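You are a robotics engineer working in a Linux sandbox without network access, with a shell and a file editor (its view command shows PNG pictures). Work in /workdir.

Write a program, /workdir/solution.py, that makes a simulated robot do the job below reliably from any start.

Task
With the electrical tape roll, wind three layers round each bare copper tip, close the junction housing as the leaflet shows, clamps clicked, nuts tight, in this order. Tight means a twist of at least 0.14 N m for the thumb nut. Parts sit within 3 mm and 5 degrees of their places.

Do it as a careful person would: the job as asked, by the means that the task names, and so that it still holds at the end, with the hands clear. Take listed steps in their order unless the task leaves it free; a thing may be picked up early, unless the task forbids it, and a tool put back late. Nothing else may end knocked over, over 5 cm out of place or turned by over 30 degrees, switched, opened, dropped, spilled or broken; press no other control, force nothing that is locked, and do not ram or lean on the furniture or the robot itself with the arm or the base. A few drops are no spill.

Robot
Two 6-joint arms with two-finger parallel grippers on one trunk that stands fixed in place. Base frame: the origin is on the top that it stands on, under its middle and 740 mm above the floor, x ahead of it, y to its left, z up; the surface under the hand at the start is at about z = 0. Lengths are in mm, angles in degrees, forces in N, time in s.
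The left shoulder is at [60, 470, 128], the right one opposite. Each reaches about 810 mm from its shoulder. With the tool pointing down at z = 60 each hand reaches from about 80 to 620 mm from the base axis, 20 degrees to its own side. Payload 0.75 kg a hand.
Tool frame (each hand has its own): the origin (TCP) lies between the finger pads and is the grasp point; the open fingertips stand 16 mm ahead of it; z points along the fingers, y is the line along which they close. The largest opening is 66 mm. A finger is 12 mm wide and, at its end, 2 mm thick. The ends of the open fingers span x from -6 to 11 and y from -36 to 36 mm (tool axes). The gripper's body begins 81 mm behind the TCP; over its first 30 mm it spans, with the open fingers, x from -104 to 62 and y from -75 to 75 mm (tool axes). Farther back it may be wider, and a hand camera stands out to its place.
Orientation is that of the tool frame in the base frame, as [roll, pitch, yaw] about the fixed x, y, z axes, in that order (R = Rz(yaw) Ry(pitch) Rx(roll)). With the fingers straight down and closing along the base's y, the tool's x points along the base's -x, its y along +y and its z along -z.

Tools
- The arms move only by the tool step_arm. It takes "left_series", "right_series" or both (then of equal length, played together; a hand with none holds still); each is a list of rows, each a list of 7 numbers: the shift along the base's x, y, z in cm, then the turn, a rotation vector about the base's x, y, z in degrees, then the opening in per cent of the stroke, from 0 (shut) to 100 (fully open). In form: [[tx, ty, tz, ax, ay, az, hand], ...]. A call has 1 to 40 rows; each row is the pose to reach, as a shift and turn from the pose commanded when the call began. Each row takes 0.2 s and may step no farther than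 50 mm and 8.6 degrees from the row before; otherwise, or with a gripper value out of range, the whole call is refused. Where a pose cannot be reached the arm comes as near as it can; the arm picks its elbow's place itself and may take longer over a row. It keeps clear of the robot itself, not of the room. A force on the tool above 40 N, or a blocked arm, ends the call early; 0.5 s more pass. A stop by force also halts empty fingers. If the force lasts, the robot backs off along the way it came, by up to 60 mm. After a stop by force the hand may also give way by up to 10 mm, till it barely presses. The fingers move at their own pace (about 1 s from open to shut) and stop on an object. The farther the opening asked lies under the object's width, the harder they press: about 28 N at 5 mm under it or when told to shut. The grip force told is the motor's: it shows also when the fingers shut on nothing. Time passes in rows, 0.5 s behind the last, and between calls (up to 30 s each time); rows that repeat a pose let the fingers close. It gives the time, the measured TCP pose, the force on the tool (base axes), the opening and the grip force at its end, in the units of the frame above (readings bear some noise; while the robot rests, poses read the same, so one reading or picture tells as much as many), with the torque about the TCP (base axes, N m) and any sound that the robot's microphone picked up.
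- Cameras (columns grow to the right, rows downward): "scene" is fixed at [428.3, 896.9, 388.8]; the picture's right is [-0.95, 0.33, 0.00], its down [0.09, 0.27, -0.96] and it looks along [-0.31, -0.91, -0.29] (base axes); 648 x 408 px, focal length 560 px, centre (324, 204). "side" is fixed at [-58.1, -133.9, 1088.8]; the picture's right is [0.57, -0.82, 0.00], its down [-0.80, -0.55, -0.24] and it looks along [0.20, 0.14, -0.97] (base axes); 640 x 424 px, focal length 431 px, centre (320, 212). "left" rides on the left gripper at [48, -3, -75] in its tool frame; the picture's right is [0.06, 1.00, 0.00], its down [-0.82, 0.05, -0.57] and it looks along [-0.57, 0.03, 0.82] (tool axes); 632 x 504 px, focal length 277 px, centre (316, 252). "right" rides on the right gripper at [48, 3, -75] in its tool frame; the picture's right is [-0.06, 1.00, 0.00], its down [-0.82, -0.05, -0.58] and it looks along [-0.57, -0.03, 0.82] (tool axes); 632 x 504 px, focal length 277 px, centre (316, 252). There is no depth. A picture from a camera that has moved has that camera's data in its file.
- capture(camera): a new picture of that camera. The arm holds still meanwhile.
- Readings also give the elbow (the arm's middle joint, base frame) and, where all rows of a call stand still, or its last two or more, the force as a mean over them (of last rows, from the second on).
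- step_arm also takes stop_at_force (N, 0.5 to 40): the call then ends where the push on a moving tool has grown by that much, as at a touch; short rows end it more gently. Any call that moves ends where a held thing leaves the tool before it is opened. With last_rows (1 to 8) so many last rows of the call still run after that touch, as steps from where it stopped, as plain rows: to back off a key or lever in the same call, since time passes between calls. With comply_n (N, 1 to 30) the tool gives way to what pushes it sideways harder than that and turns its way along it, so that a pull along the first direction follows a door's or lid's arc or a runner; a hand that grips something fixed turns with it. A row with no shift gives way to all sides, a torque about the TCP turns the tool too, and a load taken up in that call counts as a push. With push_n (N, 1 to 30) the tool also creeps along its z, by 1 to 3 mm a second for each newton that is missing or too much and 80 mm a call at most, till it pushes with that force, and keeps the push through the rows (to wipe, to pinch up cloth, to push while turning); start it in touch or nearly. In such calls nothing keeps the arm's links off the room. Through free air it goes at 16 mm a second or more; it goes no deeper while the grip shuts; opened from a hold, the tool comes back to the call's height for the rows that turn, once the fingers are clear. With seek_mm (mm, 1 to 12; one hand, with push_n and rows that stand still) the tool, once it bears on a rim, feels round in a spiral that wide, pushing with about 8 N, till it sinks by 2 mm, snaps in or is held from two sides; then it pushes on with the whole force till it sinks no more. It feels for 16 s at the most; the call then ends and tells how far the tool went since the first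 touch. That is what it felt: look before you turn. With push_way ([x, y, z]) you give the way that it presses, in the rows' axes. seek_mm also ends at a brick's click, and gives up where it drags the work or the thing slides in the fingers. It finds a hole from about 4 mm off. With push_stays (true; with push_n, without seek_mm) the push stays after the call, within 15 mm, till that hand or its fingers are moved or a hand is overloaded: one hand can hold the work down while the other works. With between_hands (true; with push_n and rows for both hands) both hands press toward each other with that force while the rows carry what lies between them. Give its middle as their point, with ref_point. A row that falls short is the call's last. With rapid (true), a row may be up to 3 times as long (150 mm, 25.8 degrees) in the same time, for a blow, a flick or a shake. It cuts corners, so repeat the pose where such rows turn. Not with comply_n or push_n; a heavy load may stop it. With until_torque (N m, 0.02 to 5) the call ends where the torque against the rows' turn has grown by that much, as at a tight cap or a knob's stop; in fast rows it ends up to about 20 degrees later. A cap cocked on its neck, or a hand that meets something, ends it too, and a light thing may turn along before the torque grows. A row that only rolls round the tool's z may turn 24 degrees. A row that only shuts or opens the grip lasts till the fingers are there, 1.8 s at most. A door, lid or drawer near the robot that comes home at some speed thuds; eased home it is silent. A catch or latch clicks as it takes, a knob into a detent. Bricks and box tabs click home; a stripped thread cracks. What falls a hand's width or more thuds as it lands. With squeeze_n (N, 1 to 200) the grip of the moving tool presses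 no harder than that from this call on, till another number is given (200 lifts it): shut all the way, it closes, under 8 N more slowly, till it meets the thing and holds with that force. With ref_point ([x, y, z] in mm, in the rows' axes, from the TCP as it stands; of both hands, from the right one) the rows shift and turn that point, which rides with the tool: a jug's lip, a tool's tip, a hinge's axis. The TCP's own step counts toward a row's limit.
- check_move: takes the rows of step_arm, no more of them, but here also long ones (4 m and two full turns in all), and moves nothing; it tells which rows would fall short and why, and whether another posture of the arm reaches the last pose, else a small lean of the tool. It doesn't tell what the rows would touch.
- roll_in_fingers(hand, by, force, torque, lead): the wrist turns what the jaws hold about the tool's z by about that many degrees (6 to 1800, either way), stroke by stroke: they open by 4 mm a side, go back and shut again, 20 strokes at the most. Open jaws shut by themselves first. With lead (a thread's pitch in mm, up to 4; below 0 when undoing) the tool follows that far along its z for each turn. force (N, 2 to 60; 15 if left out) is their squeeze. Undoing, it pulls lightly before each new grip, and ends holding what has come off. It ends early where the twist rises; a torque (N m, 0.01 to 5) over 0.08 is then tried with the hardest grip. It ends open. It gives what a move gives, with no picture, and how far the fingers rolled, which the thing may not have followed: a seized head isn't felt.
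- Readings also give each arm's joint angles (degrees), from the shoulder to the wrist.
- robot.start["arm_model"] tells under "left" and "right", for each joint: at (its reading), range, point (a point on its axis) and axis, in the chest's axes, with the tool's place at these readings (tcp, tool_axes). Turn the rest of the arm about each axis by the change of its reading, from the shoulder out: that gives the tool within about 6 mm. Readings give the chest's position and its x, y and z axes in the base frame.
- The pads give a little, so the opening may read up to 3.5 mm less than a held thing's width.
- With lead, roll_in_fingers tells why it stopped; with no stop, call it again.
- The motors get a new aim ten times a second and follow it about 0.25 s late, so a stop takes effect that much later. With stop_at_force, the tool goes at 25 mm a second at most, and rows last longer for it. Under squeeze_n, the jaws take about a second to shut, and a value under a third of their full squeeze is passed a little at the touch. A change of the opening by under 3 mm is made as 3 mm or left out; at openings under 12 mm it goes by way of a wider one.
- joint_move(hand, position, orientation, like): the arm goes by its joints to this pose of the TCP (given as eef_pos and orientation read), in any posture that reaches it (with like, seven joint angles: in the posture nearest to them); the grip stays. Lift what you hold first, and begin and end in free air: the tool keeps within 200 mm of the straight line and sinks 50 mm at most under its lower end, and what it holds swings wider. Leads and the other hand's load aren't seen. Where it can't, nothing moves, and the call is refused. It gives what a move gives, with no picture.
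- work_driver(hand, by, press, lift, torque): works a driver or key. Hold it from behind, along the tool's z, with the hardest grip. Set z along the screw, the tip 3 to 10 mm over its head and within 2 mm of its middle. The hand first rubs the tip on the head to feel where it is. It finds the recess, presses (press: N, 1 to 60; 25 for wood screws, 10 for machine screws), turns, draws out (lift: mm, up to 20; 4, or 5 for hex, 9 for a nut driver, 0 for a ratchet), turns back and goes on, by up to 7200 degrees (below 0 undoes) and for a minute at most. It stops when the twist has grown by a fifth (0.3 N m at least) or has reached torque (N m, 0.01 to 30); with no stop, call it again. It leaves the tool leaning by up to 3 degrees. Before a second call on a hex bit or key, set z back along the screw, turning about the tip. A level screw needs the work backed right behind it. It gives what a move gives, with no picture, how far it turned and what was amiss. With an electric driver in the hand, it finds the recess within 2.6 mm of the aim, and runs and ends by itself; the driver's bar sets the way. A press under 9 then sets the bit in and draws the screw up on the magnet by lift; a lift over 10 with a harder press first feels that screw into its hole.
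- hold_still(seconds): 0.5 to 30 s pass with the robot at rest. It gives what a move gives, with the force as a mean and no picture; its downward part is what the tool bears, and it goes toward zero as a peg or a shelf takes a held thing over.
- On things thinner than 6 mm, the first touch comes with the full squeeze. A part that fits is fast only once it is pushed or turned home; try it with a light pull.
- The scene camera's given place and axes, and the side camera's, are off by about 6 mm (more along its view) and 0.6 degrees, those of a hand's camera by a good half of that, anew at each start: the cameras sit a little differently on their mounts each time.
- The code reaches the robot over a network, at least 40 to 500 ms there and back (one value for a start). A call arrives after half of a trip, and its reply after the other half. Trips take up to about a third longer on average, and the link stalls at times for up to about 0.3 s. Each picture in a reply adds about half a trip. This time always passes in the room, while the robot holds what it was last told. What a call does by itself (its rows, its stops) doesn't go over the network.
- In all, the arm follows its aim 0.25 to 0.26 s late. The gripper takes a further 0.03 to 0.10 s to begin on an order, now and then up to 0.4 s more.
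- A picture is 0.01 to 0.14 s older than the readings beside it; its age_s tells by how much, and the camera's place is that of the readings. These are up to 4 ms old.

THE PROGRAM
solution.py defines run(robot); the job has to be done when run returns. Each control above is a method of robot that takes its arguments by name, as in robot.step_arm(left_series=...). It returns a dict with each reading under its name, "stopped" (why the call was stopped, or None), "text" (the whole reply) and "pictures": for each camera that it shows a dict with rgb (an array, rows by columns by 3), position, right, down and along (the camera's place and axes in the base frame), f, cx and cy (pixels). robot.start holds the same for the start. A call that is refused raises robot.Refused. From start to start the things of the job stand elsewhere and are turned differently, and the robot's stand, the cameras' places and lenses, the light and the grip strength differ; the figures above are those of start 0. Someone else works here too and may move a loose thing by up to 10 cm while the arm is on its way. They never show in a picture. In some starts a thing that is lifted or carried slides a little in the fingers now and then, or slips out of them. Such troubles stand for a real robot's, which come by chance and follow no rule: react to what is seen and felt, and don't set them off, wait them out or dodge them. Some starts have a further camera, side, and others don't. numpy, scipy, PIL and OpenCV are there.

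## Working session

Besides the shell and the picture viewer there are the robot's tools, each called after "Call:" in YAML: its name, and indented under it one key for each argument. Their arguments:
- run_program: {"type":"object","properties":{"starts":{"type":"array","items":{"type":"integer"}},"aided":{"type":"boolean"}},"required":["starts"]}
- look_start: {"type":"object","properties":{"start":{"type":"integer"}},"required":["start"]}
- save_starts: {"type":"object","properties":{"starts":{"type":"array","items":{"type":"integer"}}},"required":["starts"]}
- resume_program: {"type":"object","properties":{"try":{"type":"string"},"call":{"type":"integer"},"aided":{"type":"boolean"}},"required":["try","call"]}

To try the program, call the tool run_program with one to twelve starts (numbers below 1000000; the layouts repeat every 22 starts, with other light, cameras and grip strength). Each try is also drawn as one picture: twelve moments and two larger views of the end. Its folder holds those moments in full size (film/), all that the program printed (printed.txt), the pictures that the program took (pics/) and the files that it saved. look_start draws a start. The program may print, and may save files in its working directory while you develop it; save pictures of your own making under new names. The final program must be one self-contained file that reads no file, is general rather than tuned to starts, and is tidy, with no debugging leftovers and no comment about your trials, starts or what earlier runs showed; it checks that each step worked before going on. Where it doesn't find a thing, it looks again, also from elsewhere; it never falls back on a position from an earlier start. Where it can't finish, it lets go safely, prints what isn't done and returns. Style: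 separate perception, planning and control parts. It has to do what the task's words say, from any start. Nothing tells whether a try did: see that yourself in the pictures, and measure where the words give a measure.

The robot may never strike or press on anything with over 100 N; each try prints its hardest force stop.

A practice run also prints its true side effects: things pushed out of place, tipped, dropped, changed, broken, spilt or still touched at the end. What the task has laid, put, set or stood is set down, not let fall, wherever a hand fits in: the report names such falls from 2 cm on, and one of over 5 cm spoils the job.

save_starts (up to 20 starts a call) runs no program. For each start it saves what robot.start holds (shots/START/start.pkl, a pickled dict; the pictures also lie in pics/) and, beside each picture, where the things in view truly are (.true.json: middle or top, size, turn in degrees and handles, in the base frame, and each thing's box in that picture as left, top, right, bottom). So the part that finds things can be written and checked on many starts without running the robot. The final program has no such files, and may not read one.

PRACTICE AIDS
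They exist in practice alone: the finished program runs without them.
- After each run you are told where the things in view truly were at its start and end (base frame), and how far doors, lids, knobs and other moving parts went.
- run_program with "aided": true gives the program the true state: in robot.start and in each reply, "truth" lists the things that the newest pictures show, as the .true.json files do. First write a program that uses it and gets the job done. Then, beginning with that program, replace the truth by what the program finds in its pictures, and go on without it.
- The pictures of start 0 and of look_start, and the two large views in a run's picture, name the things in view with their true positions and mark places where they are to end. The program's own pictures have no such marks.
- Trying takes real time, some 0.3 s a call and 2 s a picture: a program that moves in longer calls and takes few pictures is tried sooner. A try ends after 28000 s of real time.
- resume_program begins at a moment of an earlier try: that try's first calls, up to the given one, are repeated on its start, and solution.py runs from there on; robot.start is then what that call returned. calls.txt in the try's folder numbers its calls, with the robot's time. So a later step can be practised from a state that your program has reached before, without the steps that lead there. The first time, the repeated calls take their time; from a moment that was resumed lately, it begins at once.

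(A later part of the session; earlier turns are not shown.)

View /workdir/pics/a.png

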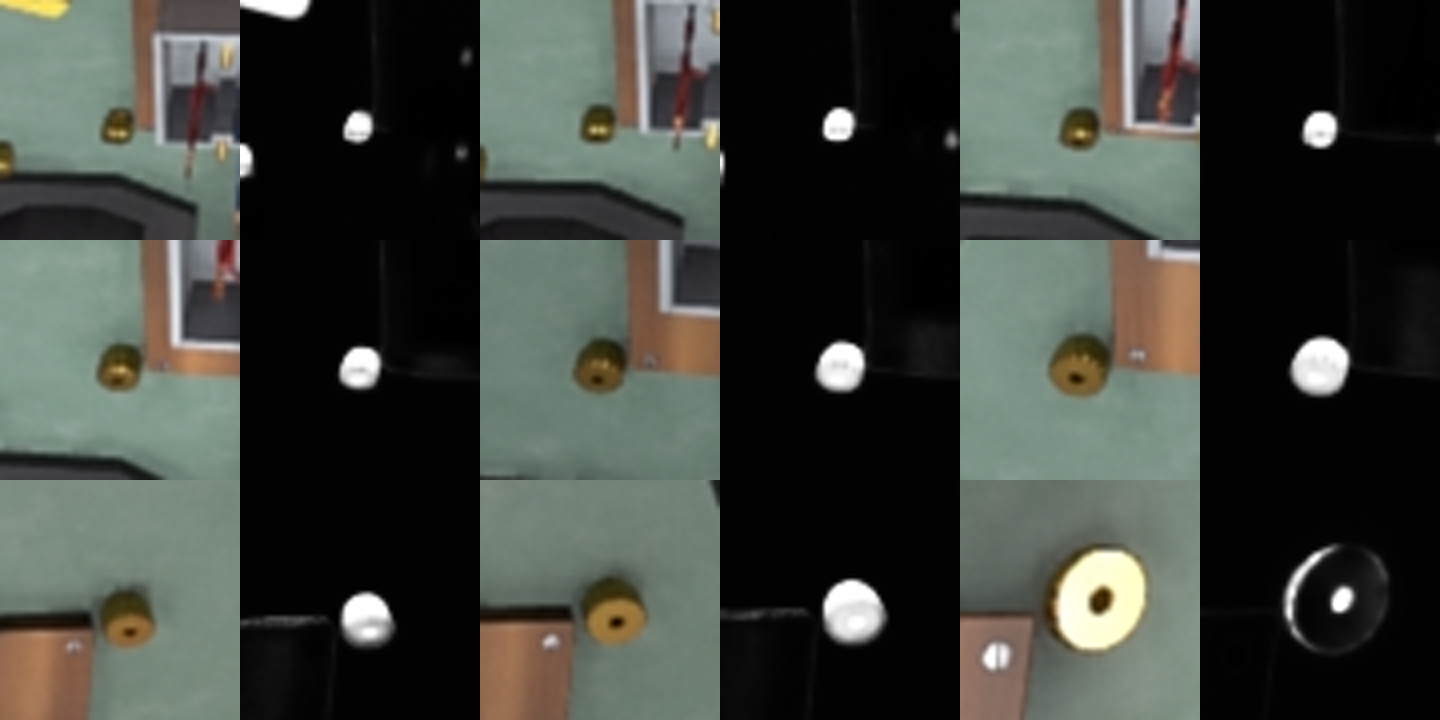

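```bash
cd /workdir; ls; ls runs; wc -l src/*.py dev/*.py; cat build.sh; cat src/00_geometry.py
```

```text
__pycache__
build.sh
dev
pics
runs
shots
solution.py
src
start0
tools.py
003_start0
004_start0
005_start0
005_start4
005_start9
006_start0
007_start22
007_start23
007_start24
008_start22
009_start25
010_start0
010_start25
   151 src/00_geometry.py
   309 src/10_perception.py
   256 src/14_parts.py
    76 src/18_errors.py
   258 src/20_planning.py
   239 src/30_control.py
   249 src/40_workbench.py
    29 dev/ba.py
    28 dev/base0.py
    55 dev/collect005.py
    13 dev/dims.py
     7 dev/ed.py
    69 dev/fing.py
    47 dev/fric.py
    87 dev/geo.py
    56 dev/head.py
    18 dev/kin.py
    30 dev/kin2.py
    36 dev/kin3.py
    19 dev/lib.py
    38 dev/plans.py
    15 dev/tmap.py
    31 dev/tri.py
    33 dev/x1.py
    54 dev/x2.py
    49 dev/x3.py
    72 dev/x4.py
     9 dev/x5.py
  2333 total
#!/bin/bash
cd /workdir
if [ -z "$1" ]; then cat src/*.py > solution.py; else cat src/[0-8]*.py dev/head.py "$@" > solution.py; fi
python -m py_compile solution.py
"""Tape two wire joints, bend them flat and close their junction housing.

Lengths are in mm, angles in degrees, forces in N. Poses are in the base frame unless
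said otherwise. The file has five parts: geometry, perception, planning, control, the job.
"""
import itertools
import re
from collections import namedtuple

import cv2
import numpy as np
from scipy.linalg import block_diag
from scipy.ndimage import gaussian_filter1d
from scipy.spatial.transform import Rotation


class Trouble(Exception):
    """A step could not be done."""


# ======================================================================================
# Geometry: poses, and the measures of the robot and of the things
# ======================================================================================

X, Y, Z = np.eye(3)


def rot(vector):
    return Rotation.from_rotvec(np.asarray(vector, float), degrees=True).as_matrix()


def rotvec(matrix):
    return Rotation.from_matrix(matrix).as_rotvec(degrees=True)


def unit(vectors):
    return vectors / np.maximum(np.linalg.norm(vectors, axis=-1, keepdims=True), 1e-9)


def wrap(angle, period=360.0):
    return (angle + period / 2) % period - period / 2


def bearing(vector):
    return np.degrees(np.arctan2(vector[1], vector[0]))


def pointing_down(yaw=0.0, pitch=0.0):
    """Tool axes with the fingers down. At yaw 0 the hand's camera looks along +x, and a
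    positive pitch turns it further down."""
    return rot(Z * yaw) @ rot(Y * pitch) @ np.diag([-1.0, 1.0, -1.0])


class Pose:
    def __init__(self, p=(0, 0, 0), R=np.eye(3)):
        self.p = np.array(p, float)
        self.R = np.array(R, float)

    def __matmul__(self, other):
        return Pose(self(other.p), self.R @ other.R)

    def __call__(self, points):
        return np.asarray(points, float) @ self.R.T + self.p

    def inv(self):
        return Pose(-self.R.T @ self.p, self.R.T)

    def shifted(self, shift):
        return Pose(self.p + shift, self.R)

    def moved(self, twist):
        """Shifted by twist[:3] and turned about its own origin by twist[3:]."""
        return Pose(self.p + twist[:3], rot(twist[3:]) @ self.R)

    def twist_to(self, other):
        return np.r_[other.p - self.p, rotvec(other.R @ self.R.T)]

    @property
    def yaw(self):
        return bearing(self.R[:, 0])


def lying(x, y, yaw=0.0, z=0.0):
    return Pose((x, y, z), rot(Z * yaw))


class Chain:
    """Kinematics of one arm: waist, shoulder, elbow, forearm roll, wrist pitch, tool roll."""

    UPPER_ARM, FOREARM, HAND = 305.94, 300.0, 199.7
    LOW = np.array([-172.0, -88.0, 14.0, -172.0, 12.0, -171.0])
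    HIGH = np.array([172.0, 79.0, 172.0, 172.0, 123.0, 171.0])

    def __init__(self, side):
        self.shoulder = np.array([60.0, 470.0 * side, 128.0])

    def joints(self, pose):
        a, b = self.UPPER_ARM, self.FOREARM
        wrist = pose.p - self.HAND * pose.R[:, 2] - self.shoulder
        elbow = np.arccos(np.clip((wrist @ wrist - a * a - b * b) / (2 * a * b), -1, 1))
        lean = (np.arctan2(np.hypot(*wrist[:2]), wrist[2])
                - np.arctan2(b * np.sin(elbow), a + b * np.cos(elbow)))
        waist, lean, elbow = bearing(wrist), np.degrees(lean), np.degrees(elbow)
        m = (rot(Z * waist) @ rot(Y * (lean + elbow))).T @ pose.R
        return np.r_[waist, lean, elbow, bearing(m[:, 2]),
                     np.degrees(np.arccos(np.clip(m[2, 2], -1, 1))),
                     bearing((-m[2, 0], m[2, 1]))]

    def links(self, q):
        """The tool's pose, and each joint's axis and a point on it."""
        waist = rot(Z * q[0])
        upper, fore = waist @ rot(Y * q[1]), waist @ rot(Y * (q[1] + q[2]))
        rolled = fore @ rot(Z * q[3])
        tool = rolled @ rot(Y * q[4]) @ rot(Z * q[5])
        elbow = self.shoulder + self.UPPER_ARM * upper[:, 2]
        wrist = elbow + self.FOREARM * fore[:, 2]
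        axes = np.array([Z, waist[:, 1], waist[:, 1], fore[:, 2], rolled[:, 1], tool[:, 2]])
        points = np.array([self.shoulder, self.shoulder, elbow, wrist, wrist, wrist])
        return Pose(wrist + self.HAND * tool[:, 2], tool), axes, points

    def pose(self, q):
        return self.links(q)[0]

    def jacobian(self, q):
        """The tool's twist for one degree of each joint."""
        tool, axes, points = self.links(q)
        return np.vstack([np.radians(np.cross(axes, tool.p - points)).T, axes.T])

    def gravity(self, q):
        """The torque of the arm's weight on each joint, in N m."""
        tool, axes, points = self.links(q)
        masses = [((points[1] + points[2]) / 2, 0.8, 1), ((points[2] + points[3]) / 2, 0.75, 2),
                  (points[3] + 80 * tool.R[:, 2], 0.9, 5)]
        return np.array([sum(axes[i] @ np.cross(at - points[i], -9.81e-3 * kg * Z)
                             for at, kg, last in masses if i <= last) for i in range(6)])

    def margin(self, q):
        """How many degrees the joints stay within their limits; negative if out of reach."""
        return min((q - self.LOW).min(), (self.HIGH - q).min())


# The housing's frame lies on the table under its middle, with y along the lead.
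BOARD = np.array([60.0, 160.0, 11.9])          # half width, half length, height
BOX = np.array([40.0, 75.0, 47.6])
BOX_INSIDE = np.array([36.4, 71.45])
STUD_Y, STUD_TOP = 64.0, 58.5
PIN_X, PIN_Y, PIN_TOP = 12.0, 112.5, 22.8
JOINT_PIVOT = np.array([-14.0, 45.0, 24.0])    # the other one lies opposite
JOINT_LENGTH, COPPER_LENGTH = 78.0, 12.5

FINGERTIP = 16.2                               # ahead of the TCP
```

```bash
cd /workdir; cat src/10_perception.py
```

```text
# ======================================================================================
# Perception
# ======================================================================================

def sample(image, pixels):
    pixels = np.asarray(pixels, np.float32)
    return cv2.remap(image, pixels[..., 0], pixels[..., 1], cv2.INTER_LINEAR,
                     borderMode=cv2.BORDER_REPLICATE)


def soft_step(value, at, width):
    return 0.5 + 0.5 * np.tanh((value - at) / width)


def table_colour(colour):
    """The colour of the green table top: that of the greenest part of the picture."""
    pixels = cv2.blur(colour, (5, 5))[::4, ::4].reshape(-1, 3)
    pixels = pixels[pixels.mean(1) > 0.5 * np.percentile(pixels.mean(1), 80)]
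    logs = np.log(pixels + 8)
    greenness = logs[:, 1] - 0.7 * logs[:, 0] - 0.3 * logs[:, 2]
    return np.median(pixels[greenness > np.percentile(greenness, 95) - 0.06], axis=0)


class View:
    """A picture, with the pose of the tool that carried the camera and the camera's mount.
    Its colours are balanced on the table top."""

    TABLE = np.array([98.0, 122.0, 108.0])

    def __init__(self, picture, tool, mount, gap, posture=None):
        self.rgb = np.asarray(picture["rgb"])
        self.f = picture["f"]
        self.centre = np.array([picture["cx"], picture["cy"]]) - 0.5
        self.size = np.array(self.rgb.shape[1::-1])
        self.tool, self.mount, self.gap, self.posture = tool, mount, gap, posture
        colour = cv2.GaussianBlur(self.rgb.astype(np.float32), (0, 0), 0.6)
        self.colour = colour * (self.TABLE / table_colour(colour)).astype(np.float32)
        self.grey = self.colour.mean(2)
        logs = np.log(self.colour + 8)
        self.redness = logs[..., 0] - logs[..., 1]
        yellowness = (logs[..., 0] + logs[..., 1]) / 2 - logs[..., 2]
        self.yellow = soft_step(yellowness - 1.3 * np.maximum(self.redness, 0), 0.36, 0.15)
        self.brown = soft_step(self.redness, 0.05, 0.06)
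        self.not_table = soft_step(self.redness, -0.115, 0.035)
        self.hidden = np.zeros(self.grey.shape, np.float32)

    @property
    def camera(self):
        return self.tool @ self.mount

    def pixels(self, in_camera):
        return self.f * in_camera[..., :2] / np.maximum(in_camera[..., 2:], 1e-3) + self.centre

    def project(self, points):
        return self.pixels(self.camera.inv()(points))

    def on_plane(self, pixels, z):
        rays = (np.asarray(pixels, float) - self.centre) / self.f
        rays = np.concatenate([rays, np.ones_like(rays[..., :1])], -1) @ self.camera.R.T
        return self.camera.p + rays * (z - self.camera.p[2]) / np.minimum(rays[..., 2:], -1e-3)

    def shows(self, pixels, border=3):
        inside = ((pixels > border) & (pixels < self.size - 1 - border)).all(-1)
        flat = np.clip(pixels, -10, 2000).reshape(-1, pixels.shape[-2], 2)
        return inside & (sample(self.hidden, flat).reshape(inside.shape) < 0.1)

    def hide(self, corners_in_camera, grow=3):
        """Leave the picture of a convex body out of all searches."""
        hull = cv2.convexHull(np.clip(self.pixels(corners_in_camera), -4000, 4000).astype(np.int32))
        cv2.fillConvexPoly(self.hidden, hull, 1.0)
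        cv2.polylines(self.hidden, [hull], True, 1.0, 2 * grow + 1)

    def hide_fingers(self):
        self.hidden[:] = 0
        for part, side in itertools.product(FINGER_PARTS, (1, -1)):
            self.hide(self.mount.inv()((part + Y * self.gap / 2) * (1, side, 1)))


# ---- Fitting the edges of a known shape to a picture

Edges = namedtuple("Edges", "points tangents outward")
Fit = namedtuple("Fit", "x information support count")


def line(a, b, outward, count):
    a, b = np.asarray(a, float), np.asarray(b, float)
    steps = (np.arange(count)[:, None] + 0.5) / count
    return Edges(a + steps * (b - a), np.tile(unit(b - a), (count, 1)),
                 np.tile(np.asarray(outward, float), (count, 1)))


def polygon(corners, z, spacing):
    """The edges of a level polygon whose corners run anticlockwise."""
    corners = np.c_[np.asarray(corners, float), np.full(len(corners), z)]
    return joined(line(a, b, unit(np.cross(b - a, Z)), max(2, int(np.linalg.norm(b - a) / spacing)))
                  for a, b in zip(corners, np.roll(corners, -1, 0)))


def rectangle(x, y, z, spacing):
    return polygon([(x, y), (-x, y), (-x, -y), (x, -y)], z, spacing)


def circle(centre, radius, count):
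    angles = np.linspace(0, 2 * np.pi, count, endpoint=False)
    outward = np.c_[np.cos(angles), np.sin(angles), np.zeros(count)]
    return Edges(np.asarray(centre, float) + radius * outward, np.cross(Z, outward), outward)


def joined(parts):
    return Edges(*map(np.concatenate, zip(*parts)))


def subset(edges, keep):
    return Edges(*(part[keep] for part in edges))


def facing(edges, eye):
    return ((eye - edges.points) * edges.outward).sum(1) > 0


def hits(points, eye, boxes, since):
    """Whether the lines from the points (0) to the eye (1) meet a box beyond `since`."""
    rays = eye - points
    rays = np.where(np.abs(rays) < 1e-9, 1e-9, rays)
    hit = np.zeros(len(rays), bool)
    for low, high in boxes:
        a, b = (np.add(low, 0.1) - points) / rays, (np.subtract(high, 0.1) - points) / rays
        hit |= np.maximum(a, b).min(1) > np.maximum(np.minimum(a, b).max(1), since)
    return hit


def unblocked(edges, eye, boxes):
    """The edges that none of the boxes (low corner, high corner) hides from the eye."""
    return subset(edges, ~hits(edges.points, eye, boxes, 0))


def silhouette(edges, eye, boxes):
    """Those of the boxes' edges that have the background on one side."""
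    aside = unit(np.cross(edges.tangents, eye - edges.points))
    one, other = (hits(edges.points + k * aside, eye, boxes, -np.inf) for k in (0.5, -0.5))
    return subset(edges._replace(outward=np.where(one[:, None], -aside, aside)), one != other)


def prism(corners, low, high, spacing):
    return joined([polygon(corners, low, spacing), polygon(corners, high, spacing)]
                  + [line((*each, low), (*each, high), unit(np.array([*each, 0.0])),
                          max(2, int((high - low) / spacing))) for each in corners])


def drum_outline(radius, half_height, eye):
    near, far = np.sign(eye[2]) * half_height * Z, -np.sign(eye[2]) * half_height * Z
    top, foot = circle(near, radius, 60), circle(far, radius, 60)
    return joined([subset(top, ~facing(top, eye)), subset(foot, facing(foot, eye))])


def placed(pose, edges):
    return Edges(pose(edges.points), edges.tangents @ pose.R.T, edges.outward @ pose.R.T)


def match_edges(view, pose, edges, reach, inside):
    """Search across each edge for its picture: for a fall of the image `inside` on the way
    out if that is given, else for any change of colour."""
    at = pose(edges.points)
    pixels = view.pixels(at)
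    along = unit(view.pixels(pose(edges.points + 0.1 * edges.tangents)) - pixels)
    across = along[:, ::-1] * (-1, 1)
    out = view.pixels(pose(edges.points + 0.1 * edges.outward)) - pixels
    across *= np.where((across * out).sum(1) < 0, -1, 1)[:, None]
    steps = np.arange(-reach - 0.5, reach + 0.51, 0.5)
    strips = np.clip(pixels[:, None] + steps[:, None] * across[:, None], -10, 2000)
    profile = sum(sample(view.colour if inside is None else inside,
                         strips + k * along[:, None]) for k in (-1, 0, 1)) / 3
    slope = gaussian_filter1d(profile, max(1.2, reach / 10), axis=1, order=1)
    score = np.linalg.norm(slope, axis=2) / 1.5 if inside is None else -slope / 0.02
    score = score * view.shows(strips)
    best = score[:, 1:-1].argmax(1) + 1
    left, peak, right = (score[np.arange(len(best)), best + k] for k in (-1, 0, 1))
    offset = steps[best] + 0.25 * (left - right) / np.minimum(left - 2 * peak + right, -1e-6)
    seen = (at[:, 2] > 15) & view.shows(pixels[None])[0]
    found = seen & (peak > 1) & (peak >= left) & (peak >= right)
    return seen, found, pixels + offset[:, None] * across, across


def fit_shape(view, place, spread, stages, x=None):
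    """Fit the parameters x of a shape's pose in the camera, place(x), with the prior
    covariance `spread` about zero. A stage is (edges for an eye, reach in pixels, inside)."""
    prior = np.linalg.inv(spread)
    x = np.zeros(len(prior)) if x is None else np.array(x, float)
    failed = Fit(x, np.zeros_like(prior), 0.0, 0)
    for shape, reach, inside in stages:
        edges = shape(place(x).inv().p)
        if len(edges.points) < 8:
            return failed
        seen, found, pixels, across = match_edges(view, place(x), edges, reach, inside)
        if found.sum() < 8:
            return failed
        points, pixels, across = edges.points[found], pixels[found], across[found]

        def misses(at):
            return ((view.pixels(place(at)(points)) - pixels) * across).sum(1)

        noise = max(0.45, reach / 6)
        for scale in (3, 2, 1, 1):
            miss = misses(x)
            slope = np.array([(misses(x + step) - miss) / 0.01 for step in 0.01 * np.eye(len(x))])
            weight = 1 / (noise ** 2 + (miss / scale) ** 2)
            information = slope * weight @ slope.T / 4
            x = x - np.linalg.solve(information + prior, slope * weight @ miss / 4 + prior @ x)
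    close = int((np.abs(misses(x)) < 0.8).sum())
    return Fit(x, information, close / seen.sum(), close)


def spread_of(*sigmas):
    return np.diag(np.square(np.array(sigmas, float)))


# ---- The hand's camera against the fingers

# Outline of a finger in the tool frame, with y counted outward from its pad:
# two points, the direction out of the finger, and the number of samples.
FINGER_LINES = [((8.93, 2.29, 16.23), (18.95, 23.04, -32.66), (0, 1, 0.4), 24),
                ((-1.76, 0.21, 13.4), (-23.91, 6.42, -47.21), (-0.3, -1, 0), 24),
                ((8.41, -0.04, 16.27), (0.67, -0.11, 16.15), (0, -1, 0.2), 10),
                ((9.56, 7.84, -55.03), (-2.98, 7.34, -55.27), (0, 1, 0), 12)]
FINGER_PARTS = [np.array([(-1, 0, 16.2), (9, 0, 16.2), (-1, 2.3, 16.2), (9, 2.3, 16.2),
                          (-24, 6.4, -47), (19, 6.4, -47), (19, 23, -33), (19, 30, -47),
                          (-24, 30, -47)]),
                np.array(list(itertools.product((-28, 26), (5, 45), (-42, -62))))]


def finger_edges(gap, lines):
    one = joined(line(*each) for each in lines)
    one = one._replace(points=one.points + Y * gap / 2)
    return joined([one, Edges(*(part * (1, -1, 1) for part in one))])


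def fit_mount(views):
    """The camera's pose in the tool frame, from the open fingers' outline in several views."""
    view = views[0]
    view.hidden[:] = 0
    darkness = -0.5 * np.log(np.median([each.grey for each in views], axis=0) + 10)
    flanks = finger_edges(view.gap, FINGER_LINES[:2])
    outline = finger_edges(view.gap, FINGER_LINES)
    brightness = np.exp(-2 * darkness) / -100
    stages = ([(lambda eye: flanks, reach, darkness) for reach in (30, 20, 10)]
              + [(lambda eye: outline, 8, darkness)]
              + [(lambda eye: outline, reach, brightness) for reach in (4, 3, 2)])
    fit = fit_shape(view, lambda x: view.mount.moved(x).inv(),
                    spread_of(3, 3, 3, 0.35, 0.35, 0.35), stages)
    return view.mount.moved(fit.x), fit


# ---- The housing

BOARD_TOP = rectangle(*BOARD, 4)
BOARD_FOOT = rectangle(*BOARD[:2], 0, 4)
HOUSING_EDGES = joined([BOARD_TOP, BOARD_FOOT, rectangle(*BOX[:2], BOARD[2], 3)])
RIM_EDGES = joined([rectangle(*BOX, 3), rectangle(*BOX_INSIDE, BOX[2], 3)])
HOUSING_BODIES = [(BOARD * (-1, -1, 0), BOARD)] + [
    (np.minimum(a, b), np.maximum(a, b)) for s in (1, -1) for a, b in (
        ((s * BOX_INSIDE[0], -BOX[1], 0), BOX * (s, 1, 1)),
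        ((-BOX[0], s * BOX_INSIDE[1], 0), BOX * (1, s, 1)))]


def board_outline(eye):
    return unblocked(joined([subset(BOARD_TOP, ~facing(BOARD_TOP, eye)),
                             subset(BOARD_FOOT, facing(BOARD_FOOT, eye))]), eye, HOUSING_BODIES)


def fit_tool_to_housing(view, housing, spread, covered=False):
    """The twist from the view's tool pose to the one from which the housing looks so."""
    edges = HOUSING_EDGES if covered else joined([HOUSING_EDGES, RIM_EDGES])
    sigmas = np.sqrt(np.diag(spread))
    reach = 3 * view.f * np.hypot(np.radians(sigmas[3:].max()),
                                  sigmas[:3].max() / view.camera.p[2])
    stages = [(board_outline, r, view.brown) for r in (45, 30, 15, 8) if r < 1.6 * reach]
    stages += [(lambda eye: unblocked(edges, eye, HOUSING_BODIES), r, None) for r in (5, 3, 2)]
    return fit_shape(view, lambda x: (view.tool.moved(x) @ view.mount).inv() @ housing,
                     spread, stages)


def top_view(view, image, z, grid):
    """An image of the view as seen from above on the level z, and where it is known."""
    in_camera = view.camera.inv()(np.dstack([*grid, np.full(grid[0].shape, z)]))
    pixels = np.clip(view.pixels(in_camera), -10, 2000)
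    return sample(image, pixels), view.shows(pixels) & (in_camera[..., 2] > 20)


def find_housing(view):
    """The rough pose of the wooden board with the box on it, and how well it matches."""
    cell = 4.0
    xs, ys = np.arange(-250, 750, cell), np.arange(-800, 800, cell)
    woody, known = top_view(view, view.brown, BOARD[2], np.meshgrid(xs, ys))
    evidence = ((2 * woody - 1) * known).astype(np.float32)
    offsets = np.dstack(np.meshgrid(*[np.arange(-50, 51) * cell] * 2))
    best = (-np.inf, None)
    for yaw in range(-90, 90, 4):
        local = np.abs(offsets @ rot(Z * yaw)[:2, :2])
        board = (local < BOARD[:2]).all(2)
        bare = board & ~(local < BOX[:2] + 8).all(2)
        around = (local < BOARD[:2] + 20).all(2) & ~board
        score = cv2.filter2D(evidence, -1, (bare / bare.sum() - around / around.sum()) / 2,
                             borderType=cv2.BORDER_CONSTANT)
        row, column = np.unravel_index(score.argmax(), score.shape)
        if score.max() > best[0]:
            best = (score.max(), lying(xs[column], ys[row], yaw))
    return best
```

```bash
cd /workdir; cat src/14_parts.py
```

```text
# ---- The loose parts. A part's frame lies in its middle, with z up as it is fitted.

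def turns(step):
    return [lying(0, 0, yaw) for yaw in range(0, 360, step)]


class Kind:
    """half: half the size. symmetries: the turns that make no difference.
    rests: the ways in which it may lie on a level top."""

    symmetries = turns(15) + [turn @ Pose(R=rot(X * 180)) for turn in turns(15)]
    rests = [np.eye(3)]

    def resting(self, x, y, yaw, rest, level=0.0):
        return Pose((x, y, level + np.abs(rest[2]) @ self.half), rot(Z * yaw) @ rest)

    def blocks(self):
        """Boxes about the part's middle that hold it, each as its far upper corner."""
        return [self.half]


class Roll(Kind):
    name, half = "tape roll", np.array([24.5, 24.5, 8.5])
    CORE = (17.35, 18.9)

    def outline(self, eye):
        return drum_outline(self.half[0], self.half[2], eye)

    def core(self, eye):
        inner, outer = (circle(np.sign(eye[2]) * self.half[2] * Z, r, 60) for r in self.CORE)
        return joined([inner._replace(outward=-inner.outward), outer])

    def looks(self, view):
        return np.maximum(view.not_table, soft_step(-view.grey, -32, 8))

    def stages(self, view, reaches, held, scale):
        if held:
            stages = [(self.core, reach, 2.5 * view.redness) for reach in reaches]
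        else:
            stages = [(self.outline, reach, self.looks(view)) for reach in reaches]
        if scale < 1.8:
            return stages + [(self.outline, 2, None)]
        return stages + [(self.core, 3, 2.5 * view.redness),
                         (lambda eye: joined([self.core(eye), self.outline(eye)]), 2, None)]


class Nut(Kind):
    name, half = "thumb nut", np.array([10.7, 10.7, 8.0])
    rests = [np.eye(3), rot(X * 90)]
    FACE, BORE = 10.25, 3.1

    def outline(self, eye):
        return drum_outline(self.half[0], self.half[2] - 0.5, eye)

    def face(self, eye):
        top = np.sign(eye[2]) * self.half[2] * Z
        bore = circle(top, self.BORE, 30)
        return joined([circle(top, self.FACE, 50), bore._replace(outward=-bore.outward)])

    def looks(self, view):
        return np.maximum(view.yellow, soft_step(view.grey, 215, 15))

    def stages(self, view, reaches, held, scale):
        return ([(self.outline, reach, self.looks(view)) for reach in reaches]
                + [(self.face, reach, view.grey / 100) for reach in (3, 2)])


class Clamp(Kind):
    name, half = "lead clamp", np.array([20.0, 8.0, 10.0])
    symmetries = turns(180)
    rests = [rot(X * angle) for angle in (0, 90, -90, 180)]
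    GROOVE, HOLE = (3.6, -3.4), 2.9
    BODIES = [((-20, -8, GROOVE[1]), (20, 8, 10)),
              ((-20, -8, -10), (-GROOVE[0], 8, 0)), ((GROOVE[0], -8, -10), (20, 8, 0))]
    EDGES = placed(Pose(R=rot(90 * X)), prism(
        [(20, 10), (-20, 10), (-20, -10), (-GROOVE[0], -10), (-GROOVE[0], GROOVE[1]), GROOVE,
         (GROOVE[0], -10), (20, -10)], -8, 8, 1.3))

    def outline(self, eye):
        return silhouette(self.EDGES, eye, self.BODIES)

    def details(self, eye):
        holes = [circle((x, 0, 10 * np.sign(eye[2])), self.HOLE, 16) for x in (-PIN_X, PIN_X)]
        return joined([unblocked(self.EDGES, eye, self.BODIES)]
                      + (holes if abs(unit(eye)[2]) > 0.5 else []))

    def looks(self, view):
        return view.yellow

    def stages(self, view, reaches, held, scale):
        return ([(self.outline, reach, view.yellow) for reach in reaches]
                + [(self.details, 2, None)])


class Cover(Kind):
    name, half = "cover", np.array([40.0, 75.0, 10.0])
    symmetries = turns(180)
    PLATE, HANDLE, LABEL, HOLE = 3.3, (15.0, 29.5), (12.05, 26.05), 3.9
    BODIES = [(-half, (40, 75, PLATE - 10)), ((-HANDLE[0], -HANDLE[1], -10), (*HANDLE, 10))]
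    TOP, FOOT = rectangle(40, 75, PLATE - 10, 2.5), rectangle(40, 75, -10, 2.5)

    def blocks(self):
        return [np.array(high) for _, high in self.BODIES]

    def label(self, eye):
        return rectangle(*self.LABEL, 9.8, 1.5)

    def outline(self, eye):
        return unblocked(joined([subset(self.TOP, ~facing(self.TOP, eye)),
                                 subset(self.FOOT, facing(self.FOOT, eye))]), eye, self.BODIES[1:])

    def details(self, eye):
        holes = [circle((0, y, self.PLATE - 10), self.HOLE, 16) for y in (-STUD_Y, STUD_Y)]
        return unblocked(joined([self.label(eye), self.TOP, *holes]), eye, self.BODIES[1:])

    def looks(self, view):
        return view.not_table

    def stages(self, view, reaches, held, scale):
        return ([(self.label, reach, view.yellow) for reach in reaches]
                + [(self.outline, reach, view.not_table) for reach in (() if held else (10, 5))]
                + [(self.details, reach, None) for reach in (3, 2)])


ROLL, NUT, CLAMP, COVER = Roll(), Nut(), Clamp(), Cover()


def fit_part(view, kind, guess, spread, held=False):
    """The pose of a part near the guess, and the fit. `spread` is the guess's covariance."""
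    camera = view.camera.inv()
    scale = view.f / np.linalg.norm(camera(guess.p))
    slack = 3.5 * scale * np.sqrt(spread.diagonal()[:3].max())
    reaches = [r for r in (28, 18, 10, 6, 4) if r < max(slack, 6.5)]
    fit = fit_shape(view, lambda x: camera @ guess.moved(x), spread,
                    kind.stages(view, reaches, held, scale))
    return guess.moved(fit.x), fit


def hide_part(view, kind, pose, grow=3):
    in_camera = view.camera.inv() @ pose
    points = in_camera(kind.outline(in_camera.inv().p).points)
    if len(points) > 2 and points[:, 2].min() > 5:
        view.hide(points, grow)


TABLE_CELL = 2.0
TABLE_GRID = np.meshgrid(np.arange(-150, 620, TABLE_CELL), np.arange(-720, 720, TABLE_CELL))
Sighting = namedtuple("Sighting", "score kind pose")


def roll_guesses(view, level_at):
    solid, known = top_view(view, ROLL.looks(view), 2 * ROLL.half[2], TABLE_GRID)
    radius = np.hypot(*np.meshgrid(*[np.arange(-18, 19) * TABLE_CELL] * 2))
    ring, bare = (radius > 18) & (radius < 24), (radius < 9) | ((radius > 28) & (radius < 35))
    score = cv2.filter2D(((solid - 0.5) * known).astype(np.float32), -1,
                         ring / ring.sum() - bare / bare.sum())
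    for row, column in np.argwhere((score == cv2.dilate(score, np.ones((21, 21)))) & (score > 0.3)):
        x, y = TABLE_GRID[0][row, column], TABLE_GRID[1][row, column]
        yield [(ROLL, ROLL.resting(x, y, 0, np.eye(3), level_at((x, y, 0))))]


def yellow_guesses(view, level_at):
    """For each yellow patch, the parts that it might belong to."""
    mask = cv2.morphologyEx(((view.yellow > 0.5) & (view.hidden == 0)).astype(np.uint8),
                            cv2.MORPH_CLOSE, np.ones((3, 3), np.uint8))
    count, labels, stats, middles = cv2.connectedComponentsWithStats(mask)
    for i in np.flatnonzero(stats[1:, cv2.CC_STAT_AREA] > 50) + 1:
        level = level_at(view.on_plane(middles[i], 20))
        points = view.on_plane(np.argwhere(labels == i)[:, ::-1], level + 9)
        middle = points.mean(0)
        seen = view.camera.inv()(middle)
        area = len(points) * (seen[2] / view.f) ** 2 * unit(seen)[2]
        yaw = bearing(np.linalg.eigh(np.cov(points[:, :2].T))[1][:, 1])
        guesses = []
        if np.linalg.norm(seen) > 520:
            continue
        if 170 < area < 650:
            guesses.append((NUT, NUT.resting(*middle[:2], 0, np.eye(3), level)))
        if 430 < area < 1600:
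            guesses += [(CLAMP, CLAMP.resting(*middle[:2], yaw, rest, level))
                        for rest in CLAMP.rests]
        if 400 < area < 1700:
            x, y, _ = view.on_plane(middles[i], level + 20)
            guesses.append((COVER, COVER.resting(x, y, yaw + 90, np.eye(3), level)))
        yield guesses


def table_around(view, kind, pose):
    """The share of bare table in a ring round the part."""
    ring = circle(pose.p * (1, 1, 0), np.hypot(*kind.half[:2]) + 14, 40).points
    pixels = view.project(ring)[None]
    return 1 - np.mean(np.r_[sample(view.not_table, pixels)[view.shows(pixels)], 1.0])


def outline_contrast(view, kind, pose):
    """By how much the picture looks more like the part just inside its outline than outside."""
    edges = placed(pose, kind.outline(pose.inv()(view.camera.p)))
    image = kind.looks(view)
    inside, outside = (view.project(edges.points + k * edges.outward)[None] for k in (-2, 2))
    step = sample(image, inside) - sample(image, outside)
    return float(np.mean(step * (view.shows(inside) & view.shows(outside))))


def detect_parts(view, level_at):
    """The loose parts that the view shows. level_at(point) is the height of the top there."""
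    sightings = []
    for guesses in itertools.chain(roll_guesses(view, level_at), yellow_guesses(view, level_at)):
        fitted = []
        for kind, guess in guesses:
            if level_at(guess.p) == 0 and table_around(view, kind, guess) < 0.3:
                continue
            pose, fit = fit_part(view, kind, guess, spread_of(4, 4, 2, 0.7, 0.7, 10))
            if fit.support > 0.55 and fit.count > 30:
                fitted.append(Sighting(fit.support * outline_contrast(view, kind, pose), kind, pose))
        sightings += sorted((s for s in fitted if s.score > 0.3), key=lambda s: -s.score)[:1]
    return sightings


class TableMap:
    """What else is on the table: slim things such as leads, which are low, and broad ones
    ahead of the robot's feet such as the cards, which rise with a slope."""

    LOW_HEIGHT, TALL_SLOPE, FEET_END = 9.0, np.radians(68), 175.0

    def __init__(self):
        self.weight, self.covered = np.zeros((2, *TABLE_GRID[0].shape), np.float32)
        self.to_low = self.to_tall = np.full(TABLE_GRID[0].shape, 1000, np.float32)

    def add(self, view):
        """Take in a view in which the known things are hidden."""
        evidence, known = top_view(view, view.not_table, 3, TABLE_GRID)
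        x, y, z = view.camera.p
        weight = known * (1e5 / ((TABLE_GRID[0] - x) ** 2 + (TABLE_GRID[1] - y) ** 2 + z * z)) ** 3
        self.weight += weight
        self.covered += weight * evidence

    def settle(self):
        _, labels, stats, _ = cv2.connectedComponentsWithStats(
            (self.covered > 0.45 * self.weight).astype(np.uint8))
        low = ((labels > 0) & (stats[labels, cv2.CC_STAT_AREA] > 40)).astype(np.uint8)
        tall = low * (TABLE_GRID[0] > self.FEET_END)
        for operation, cells in ((cv2.MORPH_CLOSE, 5), (cv2.MORPH_OPEN, 25), (cv2.MORPH_CLOSE, 61)):
            tall = cv2.morphologyEx(tall, operation, np.ones((cells, cells), np.uint8))
        self.to_low = TABLE_CELL * cv2.distanceTransform(1 - low, cv2.DIST_L2, 5)
        self.to_tall = TABLE_CELL * (cv2.distanceTransform(1 - tall, cv2.DIST_L2, 5)
                                     - cv2.distanceTransform(tall, cv2.DIST_L2, 5))

    def distance(self, points):
        cells = (points[None, :, :2] - (TABLE_GRID[0][0, 0], TABLE_GRID[1][0, 0])) / TABLE_CELL
        heights = points[:, 2]
        low = np.hypot(sample(self.to_low, cells)[0], np.maximum(heights - self.LOW_HEIGHT, 0))
        tall = (sample(self.to_tall, cells)[0] * np.sin(self.TALL_SLOPE)
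                + heights * np.cos(self.TALL_SLOPE))
        return min(low.min(), tall.min())
```

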